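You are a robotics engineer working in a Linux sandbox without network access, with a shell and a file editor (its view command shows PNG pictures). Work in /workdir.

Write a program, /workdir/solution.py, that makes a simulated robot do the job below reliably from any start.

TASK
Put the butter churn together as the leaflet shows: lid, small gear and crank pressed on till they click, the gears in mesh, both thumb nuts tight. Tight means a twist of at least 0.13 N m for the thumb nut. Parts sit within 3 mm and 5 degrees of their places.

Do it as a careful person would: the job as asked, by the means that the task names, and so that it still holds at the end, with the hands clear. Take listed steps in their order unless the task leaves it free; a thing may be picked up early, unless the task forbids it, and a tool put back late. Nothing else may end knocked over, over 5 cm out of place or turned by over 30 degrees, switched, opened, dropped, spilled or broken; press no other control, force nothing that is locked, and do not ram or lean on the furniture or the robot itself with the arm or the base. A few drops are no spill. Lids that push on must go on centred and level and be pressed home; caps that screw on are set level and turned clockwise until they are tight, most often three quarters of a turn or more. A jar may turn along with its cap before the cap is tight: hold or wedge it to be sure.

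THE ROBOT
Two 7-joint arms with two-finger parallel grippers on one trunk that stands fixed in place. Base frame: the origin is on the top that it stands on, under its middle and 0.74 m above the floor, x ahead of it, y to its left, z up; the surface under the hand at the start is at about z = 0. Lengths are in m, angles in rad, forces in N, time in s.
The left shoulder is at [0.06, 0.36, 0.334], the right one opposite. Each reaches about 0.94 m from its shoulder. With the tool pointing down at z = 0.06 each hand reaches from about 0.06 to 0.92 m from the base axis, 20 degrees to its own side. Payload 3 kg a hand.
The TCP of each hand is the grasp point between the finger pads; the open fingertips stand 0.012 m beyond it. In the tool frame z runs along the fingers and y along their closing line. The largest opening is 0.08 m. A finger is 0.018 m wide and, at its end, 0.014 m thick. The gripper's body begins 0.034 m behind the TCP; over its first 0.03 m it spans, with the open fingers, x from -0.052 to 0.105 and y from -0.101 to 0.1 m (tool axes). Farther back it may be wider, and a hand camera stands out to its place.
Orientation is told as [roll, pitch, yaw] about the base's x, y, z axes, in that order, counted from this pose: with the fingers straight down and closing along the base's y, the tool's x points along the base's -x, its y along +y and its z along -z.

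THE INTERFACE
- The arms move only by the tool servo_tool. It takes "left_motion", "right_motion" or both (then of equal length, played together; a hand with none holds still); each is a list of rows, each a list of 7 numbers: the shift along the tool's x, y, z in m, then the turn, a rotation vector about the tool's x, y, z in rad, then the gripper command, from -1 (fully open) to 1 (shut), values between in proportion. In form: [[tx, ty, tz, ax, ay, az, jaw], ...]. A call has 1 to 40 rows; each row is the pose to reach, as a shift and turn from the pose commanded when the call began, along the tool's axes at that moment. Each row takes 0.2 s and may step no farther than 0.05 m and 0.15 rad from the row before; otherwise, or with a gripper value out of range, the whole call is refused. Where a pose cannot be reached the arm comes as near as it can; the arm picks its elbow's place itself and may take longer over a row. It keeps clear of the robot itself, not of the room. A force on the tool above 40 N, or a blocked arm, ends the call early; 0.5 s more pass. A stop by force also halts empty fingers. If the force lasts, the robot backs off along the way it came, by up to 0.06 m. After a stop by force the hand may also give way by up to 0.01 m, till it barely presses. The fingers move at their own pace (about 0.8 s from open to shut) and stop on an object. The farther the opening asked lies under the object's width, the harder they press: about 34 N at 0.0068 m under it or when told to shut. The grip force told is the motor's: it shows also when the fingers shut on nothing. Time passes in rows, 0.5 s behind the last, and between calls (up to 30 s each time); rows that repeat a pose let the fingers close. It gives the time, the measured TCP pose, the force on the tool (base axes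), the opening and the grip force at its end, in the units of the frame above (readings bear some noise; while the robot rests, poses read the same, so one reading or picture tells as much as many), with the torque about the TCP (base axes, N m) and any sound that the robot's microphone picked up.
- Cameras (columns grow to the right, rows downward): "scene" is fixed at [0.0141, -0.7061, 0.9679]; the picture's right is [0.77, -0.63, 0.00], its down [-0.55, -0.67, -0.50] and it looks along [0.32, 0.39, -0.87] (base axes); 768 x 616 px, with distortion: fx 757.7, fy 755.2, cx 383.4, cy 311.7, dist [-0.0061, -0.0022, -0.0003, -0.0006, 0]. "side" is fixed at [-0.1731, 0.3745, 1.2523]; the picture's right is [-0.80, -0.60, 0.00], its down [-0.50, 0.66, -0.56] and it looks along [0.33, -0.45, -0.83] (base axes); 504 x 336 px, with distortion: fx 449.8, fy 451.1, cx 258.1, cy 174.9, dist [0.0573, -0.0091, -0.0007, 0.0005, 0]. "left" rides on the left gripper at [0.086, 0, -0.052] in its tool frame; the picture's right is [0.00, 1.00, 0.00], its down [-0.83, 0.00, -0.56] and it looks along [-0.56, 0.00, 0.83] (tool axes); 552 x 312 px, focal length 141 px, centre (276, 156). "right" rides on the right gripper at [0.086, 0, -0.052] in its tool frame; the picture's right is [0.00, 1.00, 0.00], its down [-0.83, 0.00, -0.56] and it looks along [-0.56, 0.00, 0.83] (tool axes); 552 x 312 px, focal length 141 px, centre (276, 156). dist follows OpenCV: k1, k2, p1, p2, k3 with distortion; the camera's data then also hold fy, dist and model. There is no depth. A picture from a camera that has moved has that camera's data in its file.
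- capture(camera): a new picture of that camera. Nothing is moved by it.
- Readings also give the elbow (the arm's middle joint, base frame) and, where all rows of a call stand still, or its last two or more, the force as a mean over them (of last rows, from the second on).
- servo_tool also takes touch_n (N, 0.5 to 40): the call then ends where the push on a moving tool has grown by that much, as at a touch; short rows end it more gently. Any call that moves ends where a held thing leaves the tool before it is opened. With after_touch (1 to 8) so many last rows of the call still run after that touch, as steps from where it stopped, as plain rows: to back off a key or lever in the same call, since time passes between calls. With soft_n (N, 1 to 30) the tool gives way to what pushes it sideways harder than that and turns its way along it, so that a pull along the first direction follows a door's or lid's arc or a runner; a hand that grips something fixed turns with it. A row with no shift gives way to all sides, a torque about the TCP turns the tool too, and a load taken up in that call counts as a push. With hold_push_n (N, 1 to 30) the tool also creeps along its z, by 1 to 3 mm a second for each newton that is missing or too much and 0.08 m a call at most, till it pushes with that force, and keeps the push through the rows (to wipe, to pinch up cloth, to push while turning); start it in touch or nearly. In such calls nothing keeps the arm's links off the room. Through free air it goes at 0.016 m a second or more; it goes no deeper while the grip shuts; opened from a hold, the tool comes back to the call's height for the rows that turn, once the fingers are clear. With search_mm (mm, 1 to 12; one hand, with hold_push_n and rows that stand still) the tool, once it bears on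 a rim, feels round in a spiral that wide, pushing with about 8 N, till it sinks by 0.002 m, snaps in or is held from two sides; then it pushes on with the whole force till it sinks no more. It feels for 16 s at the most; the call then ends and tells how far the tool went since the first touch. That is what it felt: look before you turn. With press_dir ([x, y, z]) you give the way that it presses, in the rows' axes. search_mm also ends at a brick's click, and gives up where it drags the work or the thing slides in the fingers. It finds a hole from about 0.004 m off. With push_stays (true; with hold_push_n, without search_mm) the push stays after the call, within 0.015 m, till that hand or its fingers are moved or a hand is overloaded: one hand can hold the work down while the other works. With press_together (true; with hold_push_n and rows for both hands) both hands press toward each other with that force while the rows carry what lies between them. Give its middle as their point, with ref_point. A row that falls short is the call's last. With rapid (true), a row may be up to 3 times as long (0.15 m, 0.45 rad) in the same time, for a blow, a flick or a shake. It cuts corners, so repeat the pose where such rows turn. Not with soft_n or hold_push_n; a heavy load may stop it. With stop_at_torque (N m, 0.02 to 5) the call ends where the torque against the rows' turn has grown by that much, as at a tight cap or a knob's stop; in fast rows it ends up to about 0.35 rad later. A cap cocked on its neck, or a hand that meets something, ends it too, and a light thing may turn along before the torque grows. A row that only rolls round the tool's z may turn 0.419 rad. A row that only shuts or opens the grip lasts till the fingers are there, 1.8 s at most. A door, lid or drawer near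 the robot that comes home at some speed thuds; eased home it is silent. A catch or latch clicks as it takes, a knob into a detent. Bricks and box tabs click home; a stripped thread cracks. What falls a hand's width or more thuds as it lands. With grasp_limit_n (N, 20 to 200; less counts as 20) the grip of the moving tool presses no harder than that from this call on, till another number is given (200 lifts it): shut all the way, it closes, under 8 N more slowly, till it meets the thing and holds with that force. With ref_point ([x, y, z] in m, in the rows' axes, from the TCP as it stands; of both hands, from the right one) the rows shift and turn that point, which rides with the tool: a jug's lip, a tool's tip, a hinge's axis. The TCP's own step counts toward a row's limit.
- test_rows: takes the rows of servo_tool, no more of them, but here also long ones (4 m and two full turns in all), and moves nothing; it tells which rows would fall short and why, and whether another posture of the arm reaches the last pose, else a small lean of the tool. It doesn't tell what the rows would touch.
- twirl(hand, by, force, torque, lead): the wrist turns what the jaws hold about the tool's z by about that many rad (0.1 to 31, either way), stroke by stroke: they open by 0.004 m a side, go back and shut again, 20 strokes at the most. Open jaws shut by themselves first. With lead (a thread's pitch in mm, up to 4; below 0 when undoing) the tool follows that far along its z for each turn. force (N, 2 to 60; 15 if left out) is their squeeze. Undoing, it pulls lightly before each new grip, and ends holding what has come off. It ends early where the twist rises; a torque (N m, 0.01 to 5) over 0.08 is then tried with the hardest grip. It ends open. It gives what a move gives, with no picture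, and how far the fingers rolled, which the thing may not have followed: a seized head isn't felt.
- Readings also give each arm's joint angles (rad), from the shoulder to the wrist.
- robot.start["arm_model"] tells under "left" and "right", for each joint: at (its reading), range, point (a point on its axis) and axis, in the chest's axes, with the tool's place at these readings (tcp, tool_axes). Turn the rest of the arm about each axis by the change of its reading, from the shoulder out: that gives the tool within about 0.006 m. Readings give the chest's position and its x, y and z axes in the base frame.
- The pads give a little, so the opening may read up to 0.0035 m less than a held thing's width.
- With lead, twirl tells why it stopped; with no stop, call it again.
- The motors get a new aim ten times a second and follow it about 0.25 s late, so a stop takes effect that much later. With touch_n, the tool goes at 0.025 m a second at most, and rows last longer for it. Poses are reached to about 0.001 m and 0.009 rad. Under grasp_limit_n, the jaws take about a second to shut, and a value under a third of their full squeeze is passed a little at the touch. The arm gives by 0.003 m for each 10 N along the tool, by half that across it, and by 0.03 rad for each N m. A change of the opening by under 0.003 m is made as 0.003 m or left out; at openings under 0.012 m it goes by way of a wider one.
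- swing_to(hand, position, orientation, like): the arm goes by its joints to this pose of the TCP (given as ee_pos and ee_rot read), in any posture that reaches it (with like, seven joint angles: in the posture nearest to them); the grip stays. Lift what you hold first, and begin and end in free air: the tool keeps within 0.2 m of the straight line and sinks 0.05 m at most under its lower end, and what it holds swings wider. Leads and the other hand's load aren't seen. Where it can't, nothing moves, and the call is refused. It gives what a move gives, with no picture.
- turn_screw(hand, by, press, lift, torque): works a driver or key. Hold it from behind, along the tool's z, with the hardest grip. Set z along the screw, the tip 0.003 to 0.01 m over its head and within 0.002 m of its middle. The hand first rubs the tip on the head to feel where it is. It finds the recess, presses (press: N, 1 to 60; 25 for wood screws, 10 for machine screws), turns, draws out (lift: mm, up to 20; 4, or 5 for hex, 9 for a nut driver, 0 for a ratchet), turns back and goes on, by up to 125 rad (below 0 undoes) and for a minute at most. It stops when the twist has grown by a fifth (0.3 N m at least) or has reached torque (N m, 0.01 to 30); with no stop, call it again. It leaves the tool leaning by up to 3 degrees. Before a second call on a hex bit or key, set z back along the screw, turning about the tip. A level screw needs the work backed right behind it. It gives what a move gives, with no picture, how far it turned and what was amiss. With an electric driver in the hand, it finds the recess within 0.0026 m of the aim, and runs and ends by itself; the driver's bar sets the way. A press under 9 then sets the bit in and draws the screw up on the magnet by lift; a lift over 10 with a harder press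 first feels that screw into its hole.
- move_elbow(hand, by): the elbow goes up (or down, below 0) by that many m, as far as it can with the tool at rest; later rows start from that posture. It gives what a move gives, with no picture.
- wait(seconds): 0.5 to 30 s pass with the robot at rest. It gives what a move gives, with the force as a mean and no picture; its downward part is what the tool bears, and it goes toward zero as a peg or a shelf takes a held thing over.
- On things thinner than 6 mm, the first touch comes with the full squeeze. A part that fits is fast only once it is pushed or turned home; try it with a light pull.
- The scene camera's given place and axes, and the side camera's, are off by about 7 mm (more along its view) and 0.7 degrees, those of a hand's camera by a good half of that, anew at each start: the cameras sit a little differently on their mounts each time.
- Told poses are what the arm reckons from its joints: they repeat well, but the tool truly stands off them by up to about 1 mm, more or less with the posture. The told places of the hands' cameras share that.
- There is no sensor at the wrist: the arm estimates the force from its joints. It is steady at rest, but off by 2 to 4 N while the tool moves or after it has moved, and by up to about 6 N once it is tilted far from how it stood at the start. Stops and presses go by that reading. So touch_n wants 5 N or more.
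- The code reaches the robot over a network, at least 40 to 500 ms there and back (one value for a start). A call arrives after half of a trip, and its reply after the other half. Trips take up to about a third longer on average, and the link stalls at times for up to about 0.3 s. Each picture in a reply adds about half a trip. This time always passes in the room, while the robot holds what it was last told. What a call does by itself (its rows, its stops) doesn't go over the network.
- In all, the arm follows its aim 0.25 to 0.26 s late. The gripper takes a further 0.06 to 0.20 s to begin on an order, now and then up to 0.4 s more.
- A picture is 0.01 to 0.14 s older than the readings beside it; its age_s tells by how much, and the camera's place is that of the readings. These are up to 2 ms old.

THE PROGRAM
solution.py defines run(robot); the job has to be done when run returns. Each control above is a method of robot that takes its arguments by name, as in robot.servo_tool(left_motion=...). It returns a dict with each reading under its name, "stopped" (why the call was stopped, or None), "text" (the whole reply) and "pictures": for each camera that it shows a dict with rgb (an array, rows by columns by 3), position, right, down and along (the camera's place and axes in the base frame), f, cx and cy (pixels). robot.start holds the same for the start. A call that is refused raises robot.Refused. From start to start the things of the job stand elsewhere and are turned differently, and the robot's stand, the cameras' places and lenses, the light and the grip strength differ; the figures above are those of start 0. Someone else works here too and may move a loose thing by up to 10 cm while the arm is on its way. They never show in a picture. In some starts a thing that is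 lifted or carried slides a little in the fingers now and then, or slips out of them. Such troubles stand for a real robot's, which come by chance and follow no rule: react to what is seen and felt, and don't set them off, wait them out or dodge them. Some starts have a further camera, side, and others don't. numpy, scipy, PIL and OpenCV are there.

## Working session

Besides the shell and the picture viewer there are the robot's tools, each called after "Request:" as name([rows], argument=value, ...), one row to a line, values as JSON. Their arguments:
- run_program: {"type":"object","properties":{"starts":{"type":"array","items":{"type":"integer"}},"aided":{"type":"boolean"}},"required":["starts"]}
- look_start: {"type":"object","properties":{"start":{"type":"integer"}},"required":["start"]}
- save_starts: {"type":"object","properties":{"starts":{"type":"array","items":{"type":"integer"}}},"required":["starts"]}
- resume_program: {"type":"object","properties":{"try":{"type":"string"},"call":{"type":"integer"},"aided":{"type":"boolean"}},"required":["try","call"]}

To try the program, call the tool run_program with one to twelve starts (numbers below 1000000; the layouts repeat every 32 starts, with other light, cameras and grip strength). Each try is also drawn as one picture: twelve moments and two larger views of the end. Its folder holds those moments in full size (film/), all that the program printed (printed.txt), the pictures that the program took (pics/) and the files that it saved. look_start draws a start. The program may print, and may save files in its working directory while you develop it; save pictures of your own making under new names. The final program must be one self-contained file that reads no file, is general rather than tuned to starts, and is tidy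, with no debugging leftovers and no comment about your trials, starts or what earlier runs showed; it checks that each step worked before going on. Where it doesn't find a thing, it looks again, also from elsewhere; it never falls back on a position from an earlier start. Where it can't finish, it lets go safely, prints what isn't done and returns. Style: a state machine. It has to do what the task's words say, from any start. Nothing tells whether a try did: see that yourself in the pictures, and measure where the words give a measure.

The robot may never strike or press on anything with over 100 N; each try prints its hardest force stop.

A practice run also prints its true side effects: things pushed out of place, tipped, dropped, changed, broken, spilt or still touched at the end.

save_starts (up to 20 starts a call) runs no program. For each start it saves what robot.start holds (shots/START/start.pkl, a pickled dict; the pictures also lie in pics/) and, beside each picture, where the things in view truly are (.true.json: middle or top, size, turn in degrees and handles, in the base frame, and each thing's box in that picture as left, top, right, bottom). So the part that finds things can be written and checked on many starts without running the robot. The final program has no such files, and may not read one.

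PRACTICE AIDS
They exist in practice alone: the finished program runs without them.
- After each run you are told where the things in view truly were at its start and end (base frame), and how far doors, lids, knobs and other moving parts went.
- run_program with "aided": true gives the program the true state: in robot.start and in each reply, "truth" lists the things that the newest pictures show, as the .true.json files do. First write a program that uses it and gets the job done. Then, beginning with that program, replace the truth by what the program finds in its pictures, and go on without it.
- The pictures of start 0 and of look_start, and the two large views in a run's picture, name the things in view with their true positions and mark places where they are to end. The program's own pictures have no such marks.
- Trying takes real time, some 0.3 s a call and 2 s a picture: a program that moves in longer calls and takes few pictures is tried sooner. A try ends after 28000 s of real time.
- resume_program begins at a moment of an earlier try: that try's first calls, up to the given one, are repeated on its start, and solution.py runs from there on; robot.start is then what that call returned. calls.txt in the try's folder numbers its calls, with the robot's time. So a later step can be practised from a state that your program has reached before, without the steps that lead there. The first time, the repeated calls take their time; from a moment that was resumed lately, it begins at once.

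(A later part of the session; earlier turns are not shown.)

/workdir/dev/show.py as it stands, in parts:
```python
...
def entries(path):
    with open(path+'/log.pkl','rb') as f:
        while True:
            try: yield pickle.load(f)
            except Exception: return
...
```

Request:
run_program(starts=[107,103,109,117,111,140], aided=true)

```text
start 107: the program ran to its end; ended at 1183 s after 632 calls; force stops 1, the hardest at 40 N; side effects: none; picture: runs/026_start107/film.png
truly, at the start (base frame, m): butter churn jar middle [0.297, -0.192, 0.063], turned -53.0 degrees; maple paddle middle [0.458, -0.072, 0.074], turned -78.0 degrees; large gear middle [0.239, -0.012, 0.029], turned 65.0 degrees; gear bridge middle [0.306, -0.371, 0.005], turned -69.0 degrees; black sleeve middle [0.466, 0.026, 0.016], turned 84.0 degrees; black sleeve middle [0.293, 0.057, 0.016], turned -125.0 degrees; butter churn lid middle [0.454, -0.442, 0.034], turned -84.0 degrees; small gear middle [0.451, -0.248, 0.008], turned -26.0 degrees; thumb nut middle [0.589, -0.516, 0.007], turned -98.0 degrees; thumb nut middle [0.315, -0.504, 0.007], turned 85.0 degrees; butter churn crank middle [0.321, -0.608, 0.012], turned -175.0 degrees; butter churn leaflet middle [0.656, -0.246, 0.133], turned -87.0 degrees
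truly, at the end (base frame, m): butter churn jar middle [0.298, -0.191, 0.063], turned -56.0 degrees; maple paddle middle [0.298, -0.191, 0.082], turned -84.0 degrees; large gear middle [0.328, -0.171, 0.171], turned 38.0 degrees; gear bridge middle [0.316, -0.179, 0.166], turned -57.0 degrees; black sleeve middle [0.322, -0.226, 0.146], turned 72.0 degrees; black sleeve middle [0.276, -0.155, 0.146], turned -131.0 degrees; butter churn lid middle [0.299, -0.191, 0.151], turned -57.0 degrees; small gear middle [0.298, -0.191, 0.151], turned -48.0 degrees; thumb nut middle [0.322, -0.226, 0.178], turned -94.0 degrees; thumb nut middle [0.275, -0.156, 0.178], turned -94.0 degrees; butter churn crank middle [0.302, -0.18, 0.209], turned -161.0 degrees
tighten: stopped in row 4 (right hand): the force on the tool passed its limit at 40 N (the readings are from after the stop); the commanded pose is now the measured one
The butter churn is put together.
[calls 632 sim 1183 real 2591 cpu 109]

start 103: the program ran to its end; ended at 1172 s after 631 calls; force stops 0; side effects: none; picture: runs/026_start103/film.png
truly, at the start (base frame, m): butter churn jar middle [0.261, -0.306, 0.063], turned 150.0 degrees; maple paddle middle [0.286, -0.081, 0.074], turned -132.0 degrees; large gear middle [0.145, -0.239, 0.029], turned -115.0 degrees; gear bridge middle [0.463, -0.36, 0.005], turned -51.0 degrees; black sleeve middle [0.151, 0.017, 0.016], turned -144.0 degrees; black sleeve middle [0.182, -0.016, 0.016], turned 170.0 degrees; butter churn lid middle [0.427, -0.158, 0.034], turned 46.0 degrees; small gear middle [0.314, 0.14, 0.008], turned -90.0 degrees; thumb nut middle [0.313, -0.43, 0.007], turned 47.0 degrees; thumb nut middle [0.383,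 -0.448, 0.007], turned 92.0 degrees; butter churn crank middle [0.665, -0.377, 0.012], turned 87.0 degrees; butter churn leaflet middle [0.561, -0.01, 0.133], turned -44.0 degrees
truly, at the end (base frame, m): butter churn jar middle [0.263, -0.306, 0.063], turned 145.0 degrees; maple paddle middle [0.263, -0.305, 0.082], turned -128.0 degrees; large gear middle [0.299, -0.3, 0.171], turned -145.0 degrees; gear bridge middle [0.283, -0.303, 0.167], turned -82.0 degrees; black sleeve middle [0.256, -0.265, 0.146], turned -123.0 degrees; black sleeve middle [0.268, -0.347, 0.146], turned -165.0 degrees; butter churn lid middle [0.263, -0.306, 0.151], turned -82.0 degrees; small gear middle [0.263, -0.305, 0.151], turned -125.0 degrees; thumb nut middle [0.257, -0.264, 0.178], turned 65.0 degrees; thumb nut middle [0.269, -0.347, 0.178], turned 125.0 degrees; butter churn crank middle [0.316, -0.276, 0.208], turned 54.0 degrees
pick: the hand did not get down to the bridge
The butter churn is put together.
[calls 631 sim 1172 real 2616 cpu 134]

start 109: the program ran to its end; ended at 1249 s after 645 calls; force stops 0; side effects: none; picture: runs/026_start109/film.png
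truly, at the start (base frame, m): butter churn jar middle [0.279, -0.194, 0.063], turned -134.0 degrees; maple paddle middle [0.472, -0.155, 0.074], turned -134.0 degrees; large gear middle [0.123, 0.1, 0.029], turned 139.0 degrees; gear bridge middle [0.494, -0.375, 0.005], turned -43.0 degrees; black sleeve middle [0.128, -0.014, 0.016], turned 88.0 degrees; black sleeve middle [0.364, -0.143, 0.016], turned -51.0 degrees; butter churn lid middle [0.602, -0.283, 0.034], turned 122.0 degrees; small gear middle [0.253, -0.059, 0.008], turned 38.0 degrees; thumb nut middle [0.25, -0.311, 0.007], turned -165.0 degrees; thumb nut middle [0.645, -0.421, 0.007], turned -89.0 degrees; butter churn crank middle [0.74, -0.346, 0.012], turned -21.0 degrees; butter churn leaflet middle [0.575, 0.039, 0.133], turned -45.0 degrees
truly, at the end (base frame, m): butter churn jar middle [0.286, -0.196, 0.063], turned -144.0 degrees; maple paddle middle [0.286, -0.196, 0.082], turned 163.0 degrees; large gear middle [0.319, -0.181, 0.171], turned -112.0 degrees; gear bridge middle [0.305, -0.187, 0.166], turned -63.0 degrees; black sleeve middle [0.305, -0.234, 0.146], turned 56.0 degrees; black sleeve middle [0.267, -0.159, 0.146], turned 165.0 degrees; butter churn lid middle [0.286, -0.196, 0.151], turned -63.0 degrees; thumb nut middle [0.268, -0.158, 0.178], turned -145.0 degrees; thumb nut middle [0.305, -0.234, 0.178], turned 8.0 degrees; butter churn crank middle [0.332, -0.206, 0.208], turned -62.0 degrees
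pick: the fingers did not close on the small gear
The butter churn is put together.
[calls 645 sim 1248 real 2721 cpu 156]

start 117: the program ran to its end; ended at 1564 s after 887 calls; force stops 1, the hardest at 40 N; side effects: none; picture: runs/026_start117/film.png
truly, at the start (base frame, m): butter churn jar middle [0.249, -0.204, 0.063], turned 41.0 degrees; maple paddle middle [0.208, 0.084, 0.074], turned 35.0 degrees; large gear middle [0.104, 0.164, 0.029], turned -51.0 degrees; gear bridge middle [0.4, -0.28, 0.005], turned -65.0 degrees; black sleeve middle [0.107, -0.163, 0.016], turned 66.0 degrees; black sleeve middle [0.088, -0.025, 0.016], turned 156.0 degrees; butter churn lid middle [0.341, -0.074, 0.034], turned 137.0 degrees; small gear middle [0.173, -0.02, 0.008], turned -148.0 degrees; thumb nut middle [0.295, -0.327, 0.007], turned -143.0 degrees; thumb nut middle [0.523, -0.32, 0.007], turned 37.0 degrees; butter churn crank middle [0.381, -0.432, 0.012], turned -93.0 degrees; butter churn leaflet middle [0.549, 0.067, 0.133], turned -42.0 degrees
truly, at the end (base frame, m): butter churn jar middle [0.256, -0.204, 0.063], turned 34.0 degrees; maple paddle middle [0.256, -0.204, 0.082], turned -18.0 degrees; large gear middle [0.285, -0.184, 0.171], turned -39.0 degrees; gear bridge middle [0.273, -0.193, 0.167], turned -56.0 degrees; black sleeve middle [0.28, -0.24, 0.146], turned 62.0 degrees; black sleeve middle [0.233, -0.17, 0.146], turned 79.0 degrees; butter churn lid middle [0.256, -0.204, 0.151], turned -55.0 degrees; small gear middle [0.256, -0.204, 0.151], turned -76.0 degrees; thumb nut middle [0.233, -0.17, 0.178], turned -105.0 degrees; thumb nut middle [0.28, -0.239, 0.178], turned 85.0 degrees;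 butter churn crank middle [0.259, -0.193, 0.209], turned -160.0 degrees
pick: the thumb nut is no longer held as it was taken
tighten: stopped in row 4 (left hand): the force on the tool passed its limit at 40 N (the readings are from after the stop); the commanded pose is now the measured one
The butter churn is put together.
[calls 887 sim 1564 real 3640 cpu 146]

start 111: the program ran to its end; ended at 1538 s after 882 calls; force stops 0; side effects: none; picture: runs/026_start111/film.png
truly, at the start (base frame, m): butter churn jar middle [0.183, 0.018, 0.063], turned -21.0 degrees; maple paddle middle [0.466, 0.157, 0.074], turned -75.0 degrees; large gear middle [0.342, 0.076, 0.029], turned 83.0 degrees; gear bridge middle [0.358, -0.309, 0.005], turned -106.0 degrees; black sleeve middle [0.474, -0.174, 0.016], turned -113.0 degrees; black sleeve middle [0.506, -0.041, 0.016], turned -118.0 degrees; butter churn lid middle [0.34, -0.125, 0.034], turned 92.0 degrees; small gear middle [0.228, 0.215, 0.008], turned 100.0 degrees; thumb nut middle [0.227, -0.352, 0.007], turned -61.0 degrees; thumb nut middle [0.384, -0.453, 0.007], turned -64.0 degrees; butter churn crank middle [0.267, -0.467, 0.012], turned -104.0 degrees; butter churn leaflet middle [0.642, -0.149, 0.133], turned -90.0 degrees
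truly, at the end (base frame, m): butter churn jar middle [0.185, 0.027, 0.063], turned -28.0 degrees; maple paddle middle [0.186, 0.027, 0.082], turned -139.0 degrees; large gear middle [0.221, 0.026, 0.171], turned 75.0 degrees; gear bridge middle [0.205, 0.026, 0.167], turned -91.0 degrees; black sleeve middle [0.186, 0.069, 0.146], turned -61.0 degrees; black sleeve middle [0.184, -0.016, 0.146], turned 168.0 degrees; butter churn lid middle [0.185, 0.027, 0.151], turned -91.0 degrees; thumb nut middle [0.186, 0.069, 0.178], turned 98.0 degrees; thumb nut middle [0.185, -0.015, 0.178], turned -171.0 degrees; butter churn crank middle [0.267, 0.182, 0.012], turned -112.0 degrees
seat: the churn is not under the crank
plan: no arm can take the crank
plan: no arm can take the crank
plan: no arm can take the crank
plan: no arm can take the crank
plan: no arm can take the crank
plan: no arm can take the crank
plan: no arm can take the crank
Not done: crank
[calls 882 sim 1538 real 3328 cpu 283]

start 140: the program ran to its end; ended at 1190 s after 642 calls; force stops 0; side effects: none; picture: runs/026_start140/film.png
truly, at the start (base frame, m): butter churn jar middle [0.397, 0.008, 0.063], turned -100.0 degrees; maple paddle middle [0.389, 0.42, 0.074], turned 13.0 degrees; large gear middle [0.416, 0.169, 0.029], turned 64.0 degrees; gear bridge middle [0.309, -0.171, 0.005], turned -86.0 degrees; black sleeve middle [0.494, -0.011, 0.016], turned -102.0 degrees; black sleeve middle [0.219, 0.093, 0.016], turned 57.0 degrees; butter churn lid middle [0.432, -0.156, 0.034], turned 96.0 degrees; small gear middle [0.279, 0.026, 0.008], turned 156.0 degrees; thumb nut middle [0.298, -0.286, 0.007], turned -154.0 degrees; thumb nut middle [0.398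, -0.332, 0.007], turned 60.0 degrees; butter churn crank middle [0.162, -0.063, 0.012], turned 157.0 degrees; butter churn leaflet middle [0.629, 0.085, 0.133], turned -89.0 degrees
truly, at the end (base frame, m): butter churn jar middle [0.376, 0.009, 0.063], turned -104.0 degrees; maple paddle middle [0.376, 0.008, 0.082], turned -1.0 degrees; large gear middle [0.34, 0.013, 0.171], turned 54.0 degrees; gear bridge middle [0.356, 0.01, 0.167], turned 83.0 degrees; black sleeve middle [0.371, -0.032, 0.146], turned 151.0 degrees; black sleeve middle [0.38, 0.05, 0.146], turned 50.0 degrees; butter churn lid middle [0.376, 0.009, 0.151], turned 84.0 degrees; small gear middle [0.376, 0.008, 0.151], turned 158.0 degrees; thumb nut middle [0.371, -0.033, 0.178], turned 40.0 degrees; thumb nut middle [0.38, 0.051, 0.178], turned 148.0 degrees; butter churn crank middle [0.317, -0.005, 0.209], turned -142.0 degrees
pick: the lid is no longer held as it was taken
The butter churn is put together.
[calls 642 sim 1190 real 2716 cpu 149]
```

```bash
cd /workdir && export OMP_NUM_THREADS=1 && python dev/show.py runs/026_start111 "state,locate,hold,aim,take,seat,press,height,blocked" 600 760 | cut -c1-260 | head -90
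```

```text
 <PLAN9 c620 t1037>
 <RECOVER c620 t1037>
 <SURVEY c620 t1037>
 <PLAN9 c659 t1117>
 <RECOVER c659 t1117>
 <SURVEY c659 t1117>
 <PLAN9 c706 t1200>
 <RECOVER c706 t1200>
 <SURVEY c706 t1200>
 <PLAN9 c749 t1283>
 <RECOVER c749 t1283>
 <SURVEY c749 t1283>
```

View /workdir/runs/026_start111/film.png

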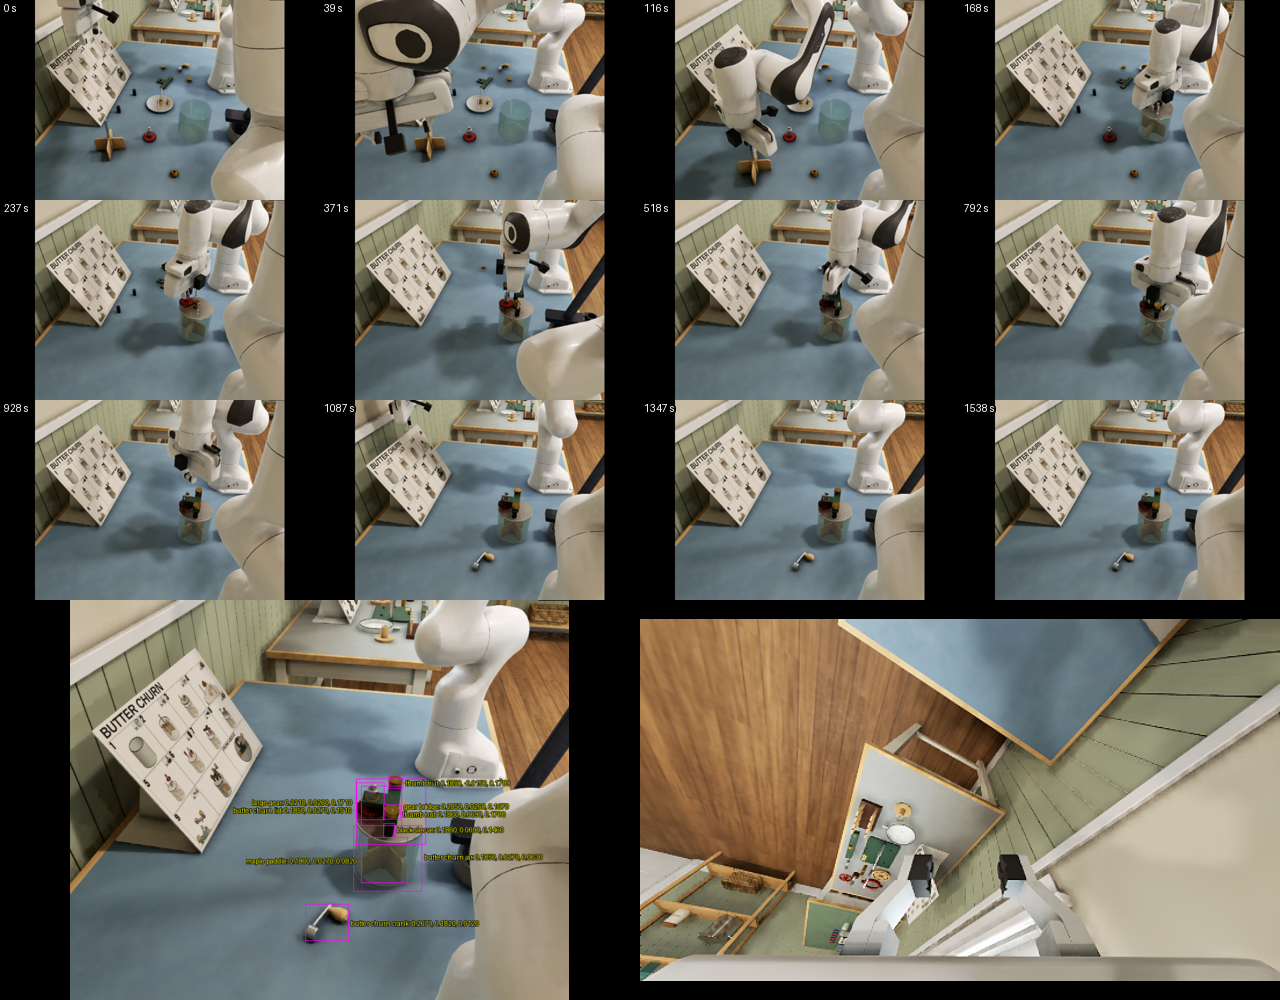

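```bash
cd /workdir && export OMP_NUM_THREADS=1 && python dev/show.py runs/026_start111 "state,locate,hold,aim,take,seat,press,height,blocked,polish,survey" 480 622 | cut -c1-600 | head -60; cat dev/t28.py; cat dev/held.py
```

```text
 polish crank [(0, 0.97, 1.41)]; locate crank [(1.3), (0.97)] [ 295.7 -445.4    9.8] 81; polish crank [(81, 0.62, 0.87), (0, 0.47, 0.85)]; locate crank [(1.06), (0.62)] [ 292.2 -444.9    9.8] 81; polish crank [(81, 0.58, 0.84), (0, 0.43, 0.79)]; locate crank [(0.99), (0.58)] [ 291.9 -444.5    9.8] 81; take 20.4 [-28.   57.5  -1.4]; <STAGE c492 t830> hold 0.76 0.81 [-1.5  0.7  0. ] [ 1.  -0.  -0.6] [ 0. -1.  2.]; hold 0.81 0.85 [ 0.3 -0.6  0. ] [ 1.8 -0.5  0.3] [ 0. -3.  1.];
 <PLAN9 c501 t845> <PICK c501 t845> polish crank [(81, 1.25, 1.68), (0, 0.97, 1.42), (81, 0.58, 0.89)]; locate crank [(0.98), (1.25)] [290.8 201.3   9.8] 81;
 <PLAN9 c505 t849> <PICK c505 t849> polish crank [(0, 0.77, 1.17)]; locate crank [(1.26), (0.77)] [293.2 198.3   9.8] 81; locate crank [(1.0)] [290.1 200.4   9.8] 81; locate crank [(1.09)] [290.4 200.1   9.8] 81; take 20.4 [-25.7  57.6  -8.3]; <STAGE c517 t866> hold 0.89 0.94 [0.2 0.1 0. ] [ 0.7 -0.1  0.4] [ 0. -3.  1.]; hold 0.95 0.99 [-0.3  0.3  0. ] [ 0.2 -0.1  0.5] [ 0. -3.  1.];
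 <PLAN9 c525 t877> <PICK c525 t877> polish crank [(81, 1.22, 1.65), (81, 0.61, 0.93)]; locate crank [(0.98), (1.22)] [299.6 199.3   9.8] 81;
 <PLAN9 c529 t882> <PICK c529 t882> locate crank [(1.22)] [302.8 197.1   9.8] 81; polish crank [(0, 0.48, 0.84)]; locate crank [(0.97), (0.48)] [298.3 197.8   9.8] 81; polish crank [(0, 0.51, 0.88)]; locate crank [(1.04), (0.51)] [298.3 197.6   9.8] 81; take 20.4 [-28.4  57.5  -1.7]; <STAGE c541 t899> hold 0.62 0.67 [-1.3  0.1  0. ] [-0.9 -0.2 -0.2] [ 0. -4.  1.]; hold 0.88 0.92 [-2.2 -0.5  0. ] [ 0.6 -0.  -0.6] [ 0. -2.  0.];
 <PLAN9 c549 t911> <PICK c549 t911> polish crank [(81, 1.19, 1.63), (0, 1.05, 1.49)]; locate crank [(0.98), (1.19)] [285.9 206.    0. ] 0; polish crank [(81, 0.96, 1.39), (0, 0.78, 1.23)]; locate crank [(0.78), (0.96)] [286.9 206.1   0. ] 0; take 16.1 [-0.   0.1 14.9]; <AIM c559 t925> hold 0.62 0.75 [-2.8 -0.2  0. ] [-2.3  0.7  4.5] [0. 6. 3.]; polish churn [(0, 0.58, 0.86), (0, 0.48, 0.77), (0, 0.4, 0.69), (0, 0.39, 0.68)]; locate churn [(0.81), (0.58)] [182.1  27.3   0. ] 0; hold 0.62 0.75 [-0.5  0.9  0. ] [-1.   0.9  4.4] [ 0.  4. -1.]; polish churn [(0, 0.54, 0.81), (0, 0.43, 0.71), (0, 0.
 <RECOVER c569 t952>
 <SURVEY c577 t965> polish crank [(81, 1.14, 1.59), (0, 0.82, 1.26), (81, 0.64, 0.96)]; survey [] ;
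 <PLAN9 c620 t1037>
 <RECOVER c620 t1037>
 <SURVEY c620 t1037>
import sys,numpy as np
sys.path.insert(0,'/workdir/dev')
from show import entries
np.set_printoptions(precision=1,suppress=True,linewidth=220)
path,lo,hi=sys.argv[1],int(sys.argv[2]),int(sys.argv[3])
for n,name,kw,r in entries(path):
    if not lo<=n<=hi: continue
    if name=='note':
        if r[1] in('state',): print('   ',r[2])
        continue
    s='left' if 'left_motion' in kw or kw.get('hand')=='left' or kw.get('camera')=='left' else 'right'
    if name=='capture': continue
    T=r.get('truth') or []
    if n==lo and len(sys.argv)>4: print(T)
    p=np.array(r[s+'_ee_pos'])
    out=''
    for t in T:
        if t['name'] in('thumb nut','butter churn jar','gear bridge') :
            m=np.array(t['centre'])
            if t['name']=='thumb nut' and np.linalg.norm(m-p)>0.06: continue
            out+=f" {t['name'][-3:]} {m*1e3} {t['yaw']:.0f},{t['tilt']}"
    m=kw.get(s+'_motion',[])
    print(n,name[:5],s[0],len(m),(np.round(m[-1][5],2) if m else ''),f"p={p*1e3} r={np.degrees(r[s+'_ee_rot'])} F={np.array(r[s+'_wrist_force'])} Mz={r[s+'_moment'][2]:.2f} g={r[s+'_finger_gap']*1e3:.1f}",out,(r['stopped'] or '')[:25])
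import sys; sys.path.insert(0,'/workdir/dev')
from show import *
from scipy.spatial.transform import Rotation
NM=['paddle','lid','small gear','large gear','sleeve','sleeve','bridge','nut','nut','crank']
for path in sys.argv[1:]:
    print('==',path); last=None; line=''
    for n,name,kw,r in entries(path):
        if name=='note':
            if r[1]=='state':
                st,done=r[2:4]
                if st=='RECOVER': line+=f' RECOVER@{n}'
            if r[1]=='take': print(line); line=f'{NM[done]} take@{n} {r[3]}'
        elif name!='capture':
            mv=r
            if 'left the' in (r.get('stopped') or ''): line+=f' LEFT@{n} z={min(r["left_ee_pos"][2],r["right_ee_pos"][2])} '+' '.join(l for l in r['text'].splitlines() if 'heard' in l)
        elif name=='capture' and st in('AIM','STAGE','SURVEY') and done<10:
            s=kw['camera']; p=np.array(mv[s+'_ee_pos']); R=Rotation.from_euler('xyz',mv[s+'_ee_rot']).as_matrix()@np.diag([-1,1,-1])
            c=[t for t in r.get('truth') or [] if t['name'].endswith(NM[done])]
            if c:
                t=min(c,key=lambda t:np.linalg.norm(t['centre']-p)); e=f" {(R.T@(t['centre']-p)*1e3).round()}/{t['tilt']}" if st!='SURVEY' else f" S{t['centre']}/{t['tilt']}"
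                if e!=last: line+=e
                last=e
    print(line)
```

```bash
cd /workdir && export OMP_NUM_THREADS=1 && cat > dev/t32.py <<'E'
import sys,numpy as np
sys.path.insert(0,'/workdir/dev')
from show import entries
np.set_printoptions(precision=1,suppress=True,linewidth=220)
path,lo,hi,what=sys.argv[1],int(sys.argv[2]),int(sys.argv[3]),sys.argv[4].split(',')
for n,name,kw,r in entries(path):
    if not lo<=n<=hi: continue
    if name=='note':
        if r[1] in('state',): print('   ',r[2])
        continue
    s='left' if 'left_motion' in kw or kw.get('hand')=='left' or kw.get('camera')=='left' else 'right'
    T=r.get('truth') or []
    out=''
    for t in T:
        if any(t['name'].endswith(w) for w in what): out+=f" {t['name'][-5:]} {np.array(t['centre'])*1e3} {t['yaw']:.0f},{t['tilt']}"
    if name=='capture': print(n,'cap',s[0],out); continue
    p=np.array(r[s+'_ee_pos']); m=kw.get(s+'_motion',[])
    print(n,name[:5],s[0],len(m),f"p={p*1e3} r={np.degrees(r[s+'_ee_rot'])} F={np.array(r[s+'_wrist_force'])} g={r[s+'_finger_gap']*1e3:.1f}",out,(r['stopped'] or '')[:25],' '.join(l for l in r['text'].splitlines() if 'heard' in l))
E
python dev/t32.py runs/026_start111 484 578 crank; ls runs/026_start111 runs/026_start111/pics | head -20
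```

```text
484 servo r 5 p=[ 254.9 -493.1   76.9] r=[  0.   30.2 -16.4] F=[ 0.   1.4 -1.3] g=34.1  crank [ 267. -467.   12.] -104,81  
485 cap r  crank [ 267. -467.   12.] -104,81
486 servo r 1 p=[ 251.7 -493.3   76.7] r=[  0.   30.  -17.2] F=[ 0.1  0.4 -1.1] g=34.1  crank [ 267. -467.   12.] -104,81  
487 cap r  crank [ 267. -467.   12.] -104,81
488 servo r 2 p=[ 250.9 -491.8   47.1] r=[  0.   30.  -16.6] F=[-1.   1.  -0.2] g=34.1  crank [ 267. -467.   12.] -104,81  
489 servo r 2 p=[ 251.4 -492.7   47.2] r=[  0.   30.  -16.1] F=[ 0.1  0.3 -0.5] g=34.1  crank [ 267. -467.   12.] -104,81  
490 servo r 7 p=[ 251.7 -492.9   22.6] r=[  0.   30.1 -16.1] F=[-0.1  1.4  0.3] g=34.1  crank [ 267. -467.   12.] -104,81  
491 servo r 1 p=[ 251.7 -492.9   22.6] r=[  0.   30.  -16.4] F=[-0.5  0.3  0.5] g=20.4  crank [ 267. -468.   12.] -104,81  
492 servo r 6 p=[ 251.7 -492.   263.4] r=[  0.   30.  -16.4] F=[ 0.2  1.3 -3.1] g=20.4  crank [ 267. -467.  253.] -104,81  
    STAGE
493 cap r  crank [ 267. -467.  253.] -104,81
494 swing r 0 p=[ 404.5 -211.2  272. ] r=[ 10.2  38.  -10.8] F=[ 0.3  2.6 -1.6] g=20.4  crank [ 419. -185.  264.] -105,73  
495 swing r 0 p=[261.9 149.9 248.6] r=[  1.9  59.7 -13.7] F=[0.5 2.1 0.3] g=20.4  crank [271. 177. 236.] -105,51  
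496 servo r 1 p=[261.7 149.4 248.4] r=[  1.4  60.2 -14.1] F=[-0.3  1.1  0.3] g=20.4  crank [271. 176. 235.] -105,51  
497 cap r  crank [271. 176. 235.] -105,51
498 servo r 5 p=[260.4 151.   57.1] r=[  2.7  60.1 -13.3] F=[-0.2  2.8  0. ] g=20.4  crank [270. 178.  44.] -105,51  
499 servo r 19 p=[262.1 149.8  33.1] r=[  1.7  59.9 -14.1] F=[-0.6  2.6  1.2] g=20.4  crank [271. 176.  20.] -106,56 stopped in row 15 (right  
500 servo r 1 p=[262.1 149.9  33.1] r=[  1.7  59.9 -13.8] F=[0.  2.9 1.7] g=33.4  crank [265. 178.  12.] -105,81  
501 servo r 5 p=[262.3 149.1 248.6] r=[  1.6  59.7 -13.9] F=[0.2 2.8 0.4] g=33.4  crank [265. 178.  12.] -105,81  
    PLAN
    PICK
502 servo r 1 p=[262.4 149.4 248.2] r=[  1.7  59.9 -13.8] F=[0.3 2.7 0.3] g=30.2  crank [265. 178.  12.] -105,81  
503 swing r 0 p=[278.4 204.8 255.5] r=[ 0.1  0.2 73.5] F=[-0.6  1.5 -3.3] g=30.2  crank [265. 178.  12.] -105,81  
504 servo r 1 p=[279.4 205.  255.3] r=[-0.3  0.  74. ] F=[ 0.3  0.8 -4.4] g=30.2  crank [265. 178.  12.] -105,81  
505 cap r  crank [265. 178.  12.] -105,81
    PLAN
    PICK
506 servo r 1 p=[279.4 204.8 255.2] r=[-0.1 -0.5 73.9] F=[ 0.   0.4 -3.9] g=33.4  crank [265. 178.  12.] -105,81  
507 swing r 0 p=[251.9 152.7 263.5] r=[ -0.2  45.1 -16.3] F=[ 0.1  2.  -0.2] g=33.4  crank [265. 178.  12.] -105,81  
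508 servo r 1 p=[250.8 152.5 264.5] r=[ -0.1  45.1 -16.1] F=[ 0.2  1.7 -0.7] g=33.4  crank [265. 178.  12.] -105,81  
509 cap r  crank [265. 178.  12.] -105,81
510 servo r 5 p=[253.9 151.7  76.9] r=[  0.3  44.7 -17.8] F=[ 0.4  1.1 -0.3] g=33.4  crank [265. 178.  12.] -105,81  
511 cap r  crank [265. 178.  12.] -105,81
512 servo r 1 p=[250.  152.6  77.1] r=[ -0.1  45.  -17. ] F=[1.4 1.7 0.4] g=33.4  crank [265. 178.  12.] -105,81  
513 cap r  crank [265. 178.  12.] -105,81
514 servo r 2 p=[249.9 151.8  47.6] r=[ -0.1  45.1 -17. ] F=[0.  1.7 0.1] g=33.4  crank [265. 178.  12.] -105,81  
515 servo r 7 p=[250.9 152.8  22.4] r=[  0.   45.  -17.1] F=[-0.4  2.2  0.5] g=33.4  crank [265. 178.  12.] -105,81  
516 servo r 1 p=[250.7 152.5  22.2] r=[ -0.1  45.  -17.1] F=[-0.9  1.7  0.6] g=20.4  crank [265. 177.  12.] -104,81  
517 servo r 6 p=[250.5 151.  264.2] r=[ -0.1  45.  -17.1] F=[ 0.1  1.1 -1.2] g=20.4  crank [265. 176. 254.] -104,81  
    STAGE
518 cap r  crank [265. 176. 254.] -104,81
519 swing r 0 p=[260.5 150.4 244.3] r=[  0.9  52.5 -14.6] F=[-0.4  1.6 -0.4] g=20.4  crank [273. 176. 234.] -103,73  
520 servo r 1 p=[261.4 150.5 244.3] r=[  0.9  52.4 -14.7] F=[-0.7  1.1 -0.3] g=20.4  crank [274. 176. 234.] -103,74  
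521 cap r  crank [274. 176. 234.] -103,74
522 servo r 5 p=[260.7 151.1  49.8] r=[  0.9  52.7 -14.9] F=[0.1 2.8 0.6] g=20.4  crank [273. 177.  39.] -104,73  
523 servo r 19 p=[260.8 150.2  22.2] r=[  0.7  52.6 -15. ] F=[-0.7  1.7  0.8] g=20.4  crank [274. 176.  12.] -104,81 stopped in row 17 (right  
524 servo r 1 p=[260.7 150.3  22.1] r=[  0.7  52.6 -15. ] F=[-0.8  2.6  0. ] g=33.6  crank [274. 176.  12.] -104,81  
525 servo r 5 p=[259.6 150.  245. ] r=[  0.9  52.3 -14.6] F=[ 0.8  2.5 -0.1] g=33.6  crank [274. 176.  12.] -104,81  
    PLAN
    PICK
526 servo r 1 p=[260.  150.2 244.5] r=[  0.9  52.5 -14.5] F=[0.6 2.6 0.2] g=30.5  crank [274. 176.  12.] -104,81  
527 swing r 0 p=[280.8 204.6 254.9] r=[ 0.   0.  73.8] F=[ 1.5  1.4 -2.9] g=30.5  crank [274. 176.  12.] -104,81  
528 servo r 1 p=[279.6 204.3 255.9] r=[ 0.   0.  73.8] F=[ 1.4  1.1 -2.1] g=30.5  crank [274. 176.  12.] -104,81  
529 cap r  crank [274. 176.  12.] -104,81
    PLAN
    PICK
530 servo r 1 p=[279.6 204.3 255.7] r=[ 0.   0.  73.8] F=[ 1.4  1.1 -2. ] g=33.6  crank [274. 176.  12.] -104,81  
531 swing r 0 p=[260.1 150.6 264.2] r=[  0.2  30.1 -16. ] F=[-0.5  0.4 -2. ] g=33.6  crank [274. 176.  12.] -104,81  
532 servo r 1 p=[258.6 151.4 263.7] r=[ -0.4  29.8 -16. ] F=[ 0.   1.1 -2.8] g=33.6  crank [274. 176.  12.] -104,81  
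533 cap r  crank [274. 176.  12.] -104,81
534 servo r 5 p=[261.3 150.5  76.8] r=[  0.1  30.3 -17.3] F=[ 0.4  2.3 -0.6] g=33.6  crank [274. 176.  12.] -104,81  
535 cap r  crank [274. 176.  12.] -104,81
536 servo r 1 p=[258.  150.2  77.7] r=[  0.   29.6 -16.9] F=[ 1.4  3.1 -2. ] g=33.6  crank [274. 176.  12.] -104,81  
537 cap r  crank [274. 176.  12.] -104,81
538 servo r 3 p=[257.6 149.6  46.6] r=[  0.2  30.4 -16.7] F=[-1.1  1.9  0.1] g=33.6  crank [274. 176.  12.] -104,81  
539 servo r 7 p=[257.2 149.3  22.2] r=[ -0.2  29.7 -16.9] F=[-0.2  0.8 -0.6] g=33.6  crank [274. 176.  12.] -104,81  
540 servo r 1 p=[257.1 149.4  22.4] r=[  0.   29.7 -16.8] F=[-0.6  0.8 -0.2] g=20.4  crank [274. 174.  12.] -104,81  
541 servo r 6 p=[257.8 149.7 264.1] r=[ -0.2  29.8 -17. ] F=[-0.2  0.  -2. ] g=20.2  crank [275. 174. 253.] -105,81  
    STAGE
542 cap r  crank [275. 174. 253.] -105,81
543 swing r 0 p=[261.9 150.4 247.8] r=[  2.7  60.  -13.3] F=[-1.2  0.9 -0.6] g=20.2  crank [272. 177. 234.] -105,51  
544 servo r 1 p=[260.2 150.3 248.8] r=[  2.7  59.9 -13.3] F=[-1.   1.3 -1.1] g=20.2  crank [271. 177. 235.] -105,51  
545 cap r  crank [271. 177. 235.] -105,51
546 servo r 5 p=[261.9 151.4  57.6] r=[  3.7  60.  -12.2] F=[-2.2  0.5  1. ] g=20.2  crank [272. 178.  44.] -105,51  
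547 servo r 19 p=[261.4 150.9  33.5] r=[  2.6  59.8 -13.2] F=[-0.5  2.6 -0.4] g=20.2  crank [272. 177.  20.] -105,59 stopped in row 15 (right  
548 servo r 1 p=[261.3 151.   33.5] r=[  2.6  59.8 -13.2] F=[-0.4  2.4  0.6] g=33.1  crank [268. 181.  12.] -103,81  
549 servo r 5 p=[261.4 149.7 248.5] r=[  2.6  59.7 -13.2] F=[-0.2  0.6  0.1] g=33.1  crank [268. 181.  12.] -103,81  
    PLAN
    PICK
550 servo r 1 p=[261.6 149.8 248.2] r=[  2.6  59.8 -13.2] F=[-0.2  0.6  0.2] g=30.2  crank [268. 181.  12.] -103,81  
551 swing r 0 p=[279.  205.5 255.4] r=[ 0.1  0.2 74.3] F=[-0.7  0.6 -2.3] g=30.2  crank [268. 181.  12.] -103,81  
552 servo r 1 p=[279.6 205.4 255.4] r=[-0.2 -0.1 73.8] F=[ 0.5  0.9 -1.8] g=30.2  crank [268. 181.  12.] -103,81  
553 cap r  crank [268. 181.  12.] -103,81
554 servo r 5 p=[286.  206.3  71.3] r=[ 0.1  0.1 68. ] F=[-0.7  1.1 -1.3] g=30.2  crank [268. 181.  12.] -103,81  
555 cap r  crank [268. 181.  12.] -103,81
556 servo r 3 p=[287.2 206.2  39.8] r=[ 0.1  0.1 68.1] F=[ 0.1  0.1 -1.1] g=30.2  crank [268. 181.  12.] -103,81  
557 servo r 7 p=[286.7 206.2  15.9] r=[-0.3 -0.2 68.1] F=[ 0.7  0.5 -0.9] g=30.2  crank [268. 181.  12.] -103,81  
558 servo r 1 p=[286.6 206.1  14.9] r=[-0.3 -0.2 68.1] F=[ 0.4  0.6 -0.4] g=16.1  crank [265. 183.  11.] -112,90  
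559 servo r 6 p=[287.3 204.4 255.8] r=[-0.3 -0.1 68.1] F=[ 0.7  1.4 -2.5] g=16.1  crank [266. 182. 252.] -112,90  
    AIM
560 swing r 0 p=[217.5  25.9 260.8] r=[-0.1 -0.3 44.3] F=[ 0.2  0.2 -2.7] g=16.1  crank [189.  14. 257.] -136,90  
561 servo r 1 p=[216.7  26.1 260.7] r=[-0.5  0.  44.3] F=[-1.   0.6 -2.8] g=16.1  crank [188.  14. 257.] -136,90  
562 cap r  crank [188.  14. 257.] -136,90
563 servo r 3 p=[216.   24.1 229.6] r=[-0.1 -0.2 44.3] F=[-0.3  1.1 -1.9] g=16.1  crank [187.  12. 226.] -136,90  
564 cap r  crank [187.  12. 226.] -136,90
565 servo r 2 p=[216.   23.7 219.9] r=[-0.1 -0.2 44.3] F=[ 0.3  2.1 -3.4] g=16.1  crank [187.  11. 216.] -136,90  
566 servo r 2 p=[216.   22.6 219.5] r=[-0.6  0.1 44.3] F=[ 0.7  0.8 -1.8] g=16.1  crank [187.  10. 216.] -136,91  
    SEAT
567 servo r 9 p=[216.   22.7 213.1] r=[-0.6  0.1 44.3] F=[ 1.1  1.8 -1.5] g=16.1  crank [187.  11. 210.] -136,90 stopped in row 6 (right h 
568 servo r 3 p=[211.3  16.2 198.6] r=[-0.6  0.1 44.3] F=[-1.2 -1.2 -2.1] g=16.1  crank [182.   4. 195.] -136,90 stopped in row 3 (right h 
569 servo r 1 p=[211.4  16.3 198.7] r=[-0.6  0.1 44.3] F=[-0.8 -0.8 -2.3] g=16.1  crank [182.   4. 195.] -136,90  
    RECOVER
570 servo r 2 p=[211.5  16.  260.2] r=[-0.6  0.1 44.3] F=[ 0.1  1.2 -3.3] g=16.1  crank [182.   4. 257.] -136,90  
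571 swing r 0 p=[279.6 205.3 254.7] r=[ 0.3  0.  74.2] F=[ 0.5  0.1 -2.9] g=16.1  crank [261. 180. 252.] -106,89  
572 servo r 1 p=[279.7 205.2 255.9] r=[-0.3  0.2 74.2] F=[ 0.1  0.2 -2.9] g=16.1  crank [261. 180. 252.] -106,90  
573 servo r 5 p=[285.9 206.9  40.5] r=[-0.1 -0.4 67.9] F=[ 0.2  0.1 -2.5] g=16.1  crank [264. 184.  37.] -112,90  
574 servo r 19 p=[286.9 206.1  15.5] r=[-0.1 -0.2 67.9] F=[ 0.4  0.5 -0.7] g=16.1  crank [265. 183.  12.] -112,90 stopped in row 14 (right  
575 servo r 1 p=[286.8 206.1  15.5] r=[-0.1 -0.2 67.9] F=[ 0.4  0.4 -0.5] g=28.1  crank [267. 182.  12.] -112,81  
576 servo r 1 p=[286.9 206.1  15.5] r=[-0.1 -0.2 67.9] F=[ 0.4  0.5 -0.4] g=40.1  crank [267. 182.  12.] -112,81  
577 servo r 6 p=[285.2 205.8 255.4] r=[-0.4 -0.1 67.9] F=[-0.4  0.6 -3. ] g=40.1  crank [267. 182.  12.] -112,81  
    SURVEY
578 swing r 0 p=[ 388.4 -272.4  320.3] r=[  0.2   0.2 -45. ] F=[ 0.6  2.3 -1.7] g=40.1  crank [267. 182.  12.] -112,81  
runs/026_start111:
calls.txt
film
film.png
log.pkl
pics
printed.txt
solution.py

runs/026_start111/pics:
000_left.json
000_left.png
000_right.json
000_right.png
000_scene.json
000_scene.png
000_side.json
000_side.png
005_right.json
005_right.png
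```

```bash
cd /workdir && cat dev/t31.py; echo ------; cat dev/plantest.py; echo ------; cat dev/load.py; echo -----; cat dev/show.py; echo ----; cat dev/ed.py
```

```text
exec(open('/workdir/dev/ds.py').read())
R=dataset('runs/024_start105'); E=R.eyes; room=R.room
def DEBUG(*w): print(*w)
for lo,hi in((221,266),(274,310)):
    vs=[v for v in R.views if v.state=='SURVEY' and lo<v.n<hi]
    room.table=find_table(E.first+vs,R.arms); E.views=vs; room.things=[]
    t0=time.time(); print([k.name for k in E.find([LEAFLET,churn_after(7),CRANK,NUT,NUT])],time.time()-t0)
    for t in room.things: print(t.kind.name,t.centre,t.pose[:3,2])
    for v in vs: v.__dict__.pop('slopes',None); v.evidences={}
print([(t.kind.name,t.centre,t.pose[:3,2]) for v in vs for t in v.things if t.kind is NUT and t.centre[0]>.7][:1])
room.floor=0; room.churn=room.things[1]; P=Planner(room); nut=max(room.things,key=lambda t:t.centre[0]*(t.kind is NUT))
pickle.dump((room.table,[(t.kind.name,t.pose) for t in room.things]),open('/tmp/st105.pkl','wb')) if 0 else None
try:
    t0=time.time(); p=P.choose(STEPS[7],[nut]); print(p.lane.arm.name,p.lane.pose,room.leeway)
except Trouble as e: print(e,time.time()-t0)
------
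import os,sys,glob,time,pickle; sys.path.insert(0,'/workdir/dev')
for f in ['a_head','b_shapes','c_kin','d_arm','e_room','f_plan']: exec(compile(open(f'/workdir/src/{f}.py').read(),f,'exec'))
exec(open('/workdir/dev/aid.py').read())
from truth import truth,start
class Fake:
    def __init__(s,k): s.start=start(k)
loose=lambda room,kind:[t for t in room.things if t.kind is kind]
def table_of(s):
    lf=[t for t in truth(s) if 'leaflet' in t['name']][0]
    return pickle.load(open('/workdir/dev/tables.pkl','rb'))[s]
def go(room,arm,q,state):
    other=room.arms[1-room.arms.index(arm)]
    n=0
    if np.abs(other.posture-other.parked).max()>1e-6:
        n+=len(room.route(other,other.parked)); other.posture=other.parked
    try: r=room.route(arm,q)
    except Trouble: print('noroute',arm.name,why(room,arm,arm.posture,arm.gap),why(room,arm,q,arm.gap),arm.posture.round(2),q.round(2)); raise
    arm.trail+=[arm.posture]+r[:-1]; arm.posture=q; return len(r)
def why(room,arm,q,opening):
    c,r=arm.chain.spheres(q,hand_spheres(opening)); c=c[0]; other=room.arms[1-room.arms.index(arm)]; out=[]
    for k,(n,o) in enumerate(room.walls()): d=o-c@n-r; out.append((d.min(),f'wall{k}',d.argmin()))
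    d=c[:,2]-r; out.append((d.min(),'floor',d.argmin()))
    for th,name in [(t,t.kind.name) for t in room.things]+list(zip(room.fixtures,('mast','pedL','pedR')))+[(other.body(other.parked,0.08),'other')]:
        d=th.kind.distance(th.pose,c)-r-th.margin
        if th.pose is arm.chain.foot: d[:15]=9
        out.append((d.min(),name,d.argmin()))
    return [(round(a*1e3,1),b,int(c)) for a,b,c in sorted(out)[:3]]
def diagnose(room,kind):
  for th in loose(room,kind):
    th.margin=0.0005
    for arm in room.arms:
      for grip in kind.grips:
        R=[]
        for yaw in grasp_yaws(th,grip):
            for lean in np.arange(-30,61,15)*DEG:
                T=grasp_pose(th,grip,yaw,lean)[None]; q,ok=arm.chain.solve(T,arm.chain.guess(T,0))
                if ok[0]: w=why(room,arm,q,grip.width*MM+SPARE); R.append((min(w[0][0],1),round(yaw/DEG),round(lean/DEG),round(float(arm.chain.slack(q)[0]),2),w))
        R.sort(key=lambda r:-r[0]+abs(r[2])*1e-3); print(kind.name,th.pose[:3,3].round(3),arm.name,len(R))
        for r in R[:3]: print('   ',str(r[1:]).replace('np.float64',''))
def diagfit(room,P,step):
    th=Thing(step.kind,np.eye(4)); print('churn',room.churn.pose[:3,3].round(3))
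    for arm in room.arms:
      for grip in step.kind.grips:
        if not grip.fits: continue
        R=[]
        for yaw in grasp_yaws(th,grip)[::12 if grip.across is None else 1]:
          for seat,_ in P.seats(step):
            for sw in (0,0.5,-0.5):
              W=[]
              for rise in (0,(step.entry-step.seat[2])*MM+LOOK_RISE):
                T=(shift(z=rise)@seat@grasp_pose(th,grip,yaw,0))[None]; q,ok=arm.chain.solve(T,arm.chain.guess(T,sw))
                W.append((why(room,arm,q,grip.width*MM+SPARE)[0] if ok[0] else (-999,'ik',0),round(float(arm.chain.slack(q)[0]),2)))
              R.append((min(W[0][0][0],W[1][0][0]),round(heading(T[0]@DOWN)/DEG),sw,W))
        R.sort(key=lambda r:-r[0]); print('fit',arm.name)
        for r in R[:4]: print('   ',str(r[1:]).replace('np.float64',''))
for s in map(int,sys.argv[1:]):
    t0=time.time(); rb=Fake(s); arms=[Arm(rb,n) for n in ('left','right')]; room=Room(arms); P=Planner(room)
    (cx,cy,yaw,hx,hy)=table_of(s)
    room.table=Thing(Shape(Block((-hx/MM,hx/MM),(-hy/MM,hy/MM),(-30,0))),shift(cx,cy)@turn(z=yaw))
    room.floor=0
    room.things=[true_thing(t) for t in truth(s)]
    for a in arms[::-1]:
        T=a.pose.copy(); T[2,3]=max(T[2,3],0.36); a.parked=a.posture=a.chain.solve(T[None],a.posture)[0][0]
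    jar=loose(room,JAR)[0]
    for a in arms[::-1]:
        room.park(a,jar.pose[:3,3])
        try: room.route(a,a.parked)
        except Trouble: print(s,'no parking',a.name,why(room,a,a.posture,0.08),a.parked)
        if os.environ.get('WHY'): print(a.name,'parks',a.parked.round(2))
        a.posture=a.parked
    room.churn=jar; jar.margin=0.002
    out=f'{s}: park {[a.chain.tool(a.parked)[0,:3,3].round(2).tolist() for a in arms]} '
    try:
        for step in STEPS:
            for k in range(6):
                pick=P.choose(step,loose(room,step.kind)); arm=pick.lane.arm; th=pick.thing; direct=pick.direct
                arm.gap=pick.grip.width*MM+SPARE
                try: n1=go(room,arm,pick.lane.posture,0)
                except Trouble: room.barred.append(pick.lane); out+='X '; continue
                room.things.remove(th); arm.load=th; arm.hold=pick.hold; arm.grip=pick.grip
                lane=(P.fitting if direct else P.staging)(arm,step,pick.grip,arm.hold); n2=go(room,arm,lane.posture,0); th.pose=lane.pose@arm.hold
                if direct:
                    if step.kind is LID: 
                        jar.pose=shift(*jar.pose[:3,3])@turn(z=heading(th.pose)); arm.pose=lane.pose; q=arm.posture; arm.posture=arm.chain.solve(lane.pose[None],q)[0][0]; lw=room.leeway; sl=P.way_out(arm); arm.posture=q; room.leeway=lw
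                        if sl is not None: jar.pose=sl@jar.pose; out+=f'SLIDE{(sl[:2,3]*1e3).round()} '
                    jar.kind=churn_after([x is step for x in STEPS].index(True)+1)
                else: th.pose=shift(*th.pose[:2,3])@turn(z=heading(th.pose)); room.things.append(th)
                arm.load=None; ln=lambda T:f'{np.degrees(np.arctan2(T[2,0],-T[2,2])):.0f}'
                out+=f"{step.kind.name[:3]}{arm.name[0].upper()}"+('' if direct else f"~({ln(pick.lane.pose)},{ln(lane.pose)})")+(f'[{lane.sweep:.1f}]' if lane.sweep else '')+(f'<{n1},{n2}>' if n1+n2>3 else '')+(f'!{room.leeway*1e3:.0f}' if room.leeway else '')+' '
                if direct: break
            else: out+='LOOP '; break
    except Trouble as e:
        out+=f'FAIL {e}'
        if os.environ.get('WHY'): diagnose(room,step.kind) if os.environ['WHY']=='1' else diagfit(room,P,step)
    print(out,f'{time.time()-t0:.0f}s',flush=True)
------
import os,sys,glob,time,pickle; sys.path.insert(0,'/workdir/dev')
for f in sorted(glob.glob('/workdir/src/[a-i]_*.py')): exec(compile(open(f).read(),f,'exec'))
exec(open('/workdir/dev/aid.py').read())
from truth import truth,start
from cam import proj
np.set_printoptions(precision=3,suppress=True,linewidth=200)
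class Fake:
    def __init__(s,k): s.start=start(k)
def sheet(tiles,n,name='/workdir/dev/m.png'):
    tiles=list(tiles)+[0*tiles[0]]*(-len(tiles)%n)
    cv2.imwrite(name,np.vstack([np.hstack(tiles[i:i+n]) for i in range(0,len(tiles),n)]))
exec(open('/workdir/dev/runlog.py').read())
def DEBUG(*w): pass
-----
import sys,pickle,numpy as np
np.set_printoptions(precision=1,suppress=True,linewidth=200)
def entries(path):
    with open(path+'/log.pkl','rb') as f:
        while True:
            try: yield pickle.load(f)
            except Exception: return
def fmt(w):
    if isinstance(w,np.ndarray) and w.shape==(4,4): return str((w[:3,3]*1e3).round(1))
    if isinstance(w,list) and w and isinstance(w[0],(tuple,np.ndarray)): return ''
    if isinstance(w,np.ndarray): return np.array2string(w,precision=2)
    return str(w).replace('np.float64','').replace('np.float32','')
if __name__=='__main__':
    path=sys.argv[1]; keys=sys.argv[2].split(',') if len(sys.argv)>2 and sys.argv[2] else None; lo=int(sys.argv[3]) if len(sys.argv)>3 else 0; hi=int(sys.argv[4]) if len(sys.argv)>4 else 1e9
    line=''
    for n,name,kw,r in entries(path):
        if not lo<=n<=hi: continue
        if name=='note':
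            if r[1]=='state':
                if r[2] in('PLAN','RECOVER','SURVEY'): print(line); line=''
                line+=f' <{r[2]}{r[3] if r[2]=="PLAN" else ""} c{n} t{r[0]}>'
            elif keys is None or r[1] in keys: line+=' '+' '.join(map(fmt,r[1:]))+';'
        elif keys and 'calls' in keys and name!='capture':
            s='left' if 'left_motion' in kw or kw.get('hand')=='left' else 'right'
            line+=f"\n  {n} {name[:5]} {s[0]} {len(kw.get(s+'_motion',[]))} { {k:v for k,v in kw.items() if k not in ('left_motion','right_motion','hand','position','orientation','like')} } p={np.array(r[s+'_ee_pos'])*1e3} r={np.degrees(r[s+'_ee_rot'])} F={np.array(r[s+'_wrist_force'])} Mz={r[s+'_moment'][2]:.2f} g={r[s+'_finger_gap']*1e3:.1f} {(r['stopped'] or '')[:50]}"
    print(line)
----
def sub(f,*pairs):
    f='/workdir/src/'+f if '/' not in f else f
    s=open(f).read()
    for a,b in zip(pairs[::2],pairs[1::2]):
        assert s.count(a)==1,(f,a,s.count(a))
        s=s.replace(a,b)
    open(f,'w').write(s)
def between(f,a,b,new):
    f='/workdir/src/'+f; s=open(f).read(); i=s.index(a); j=s.index(b,i) if b else len(s); open(f,'w').write(s[:i]+new+s[j:])
```

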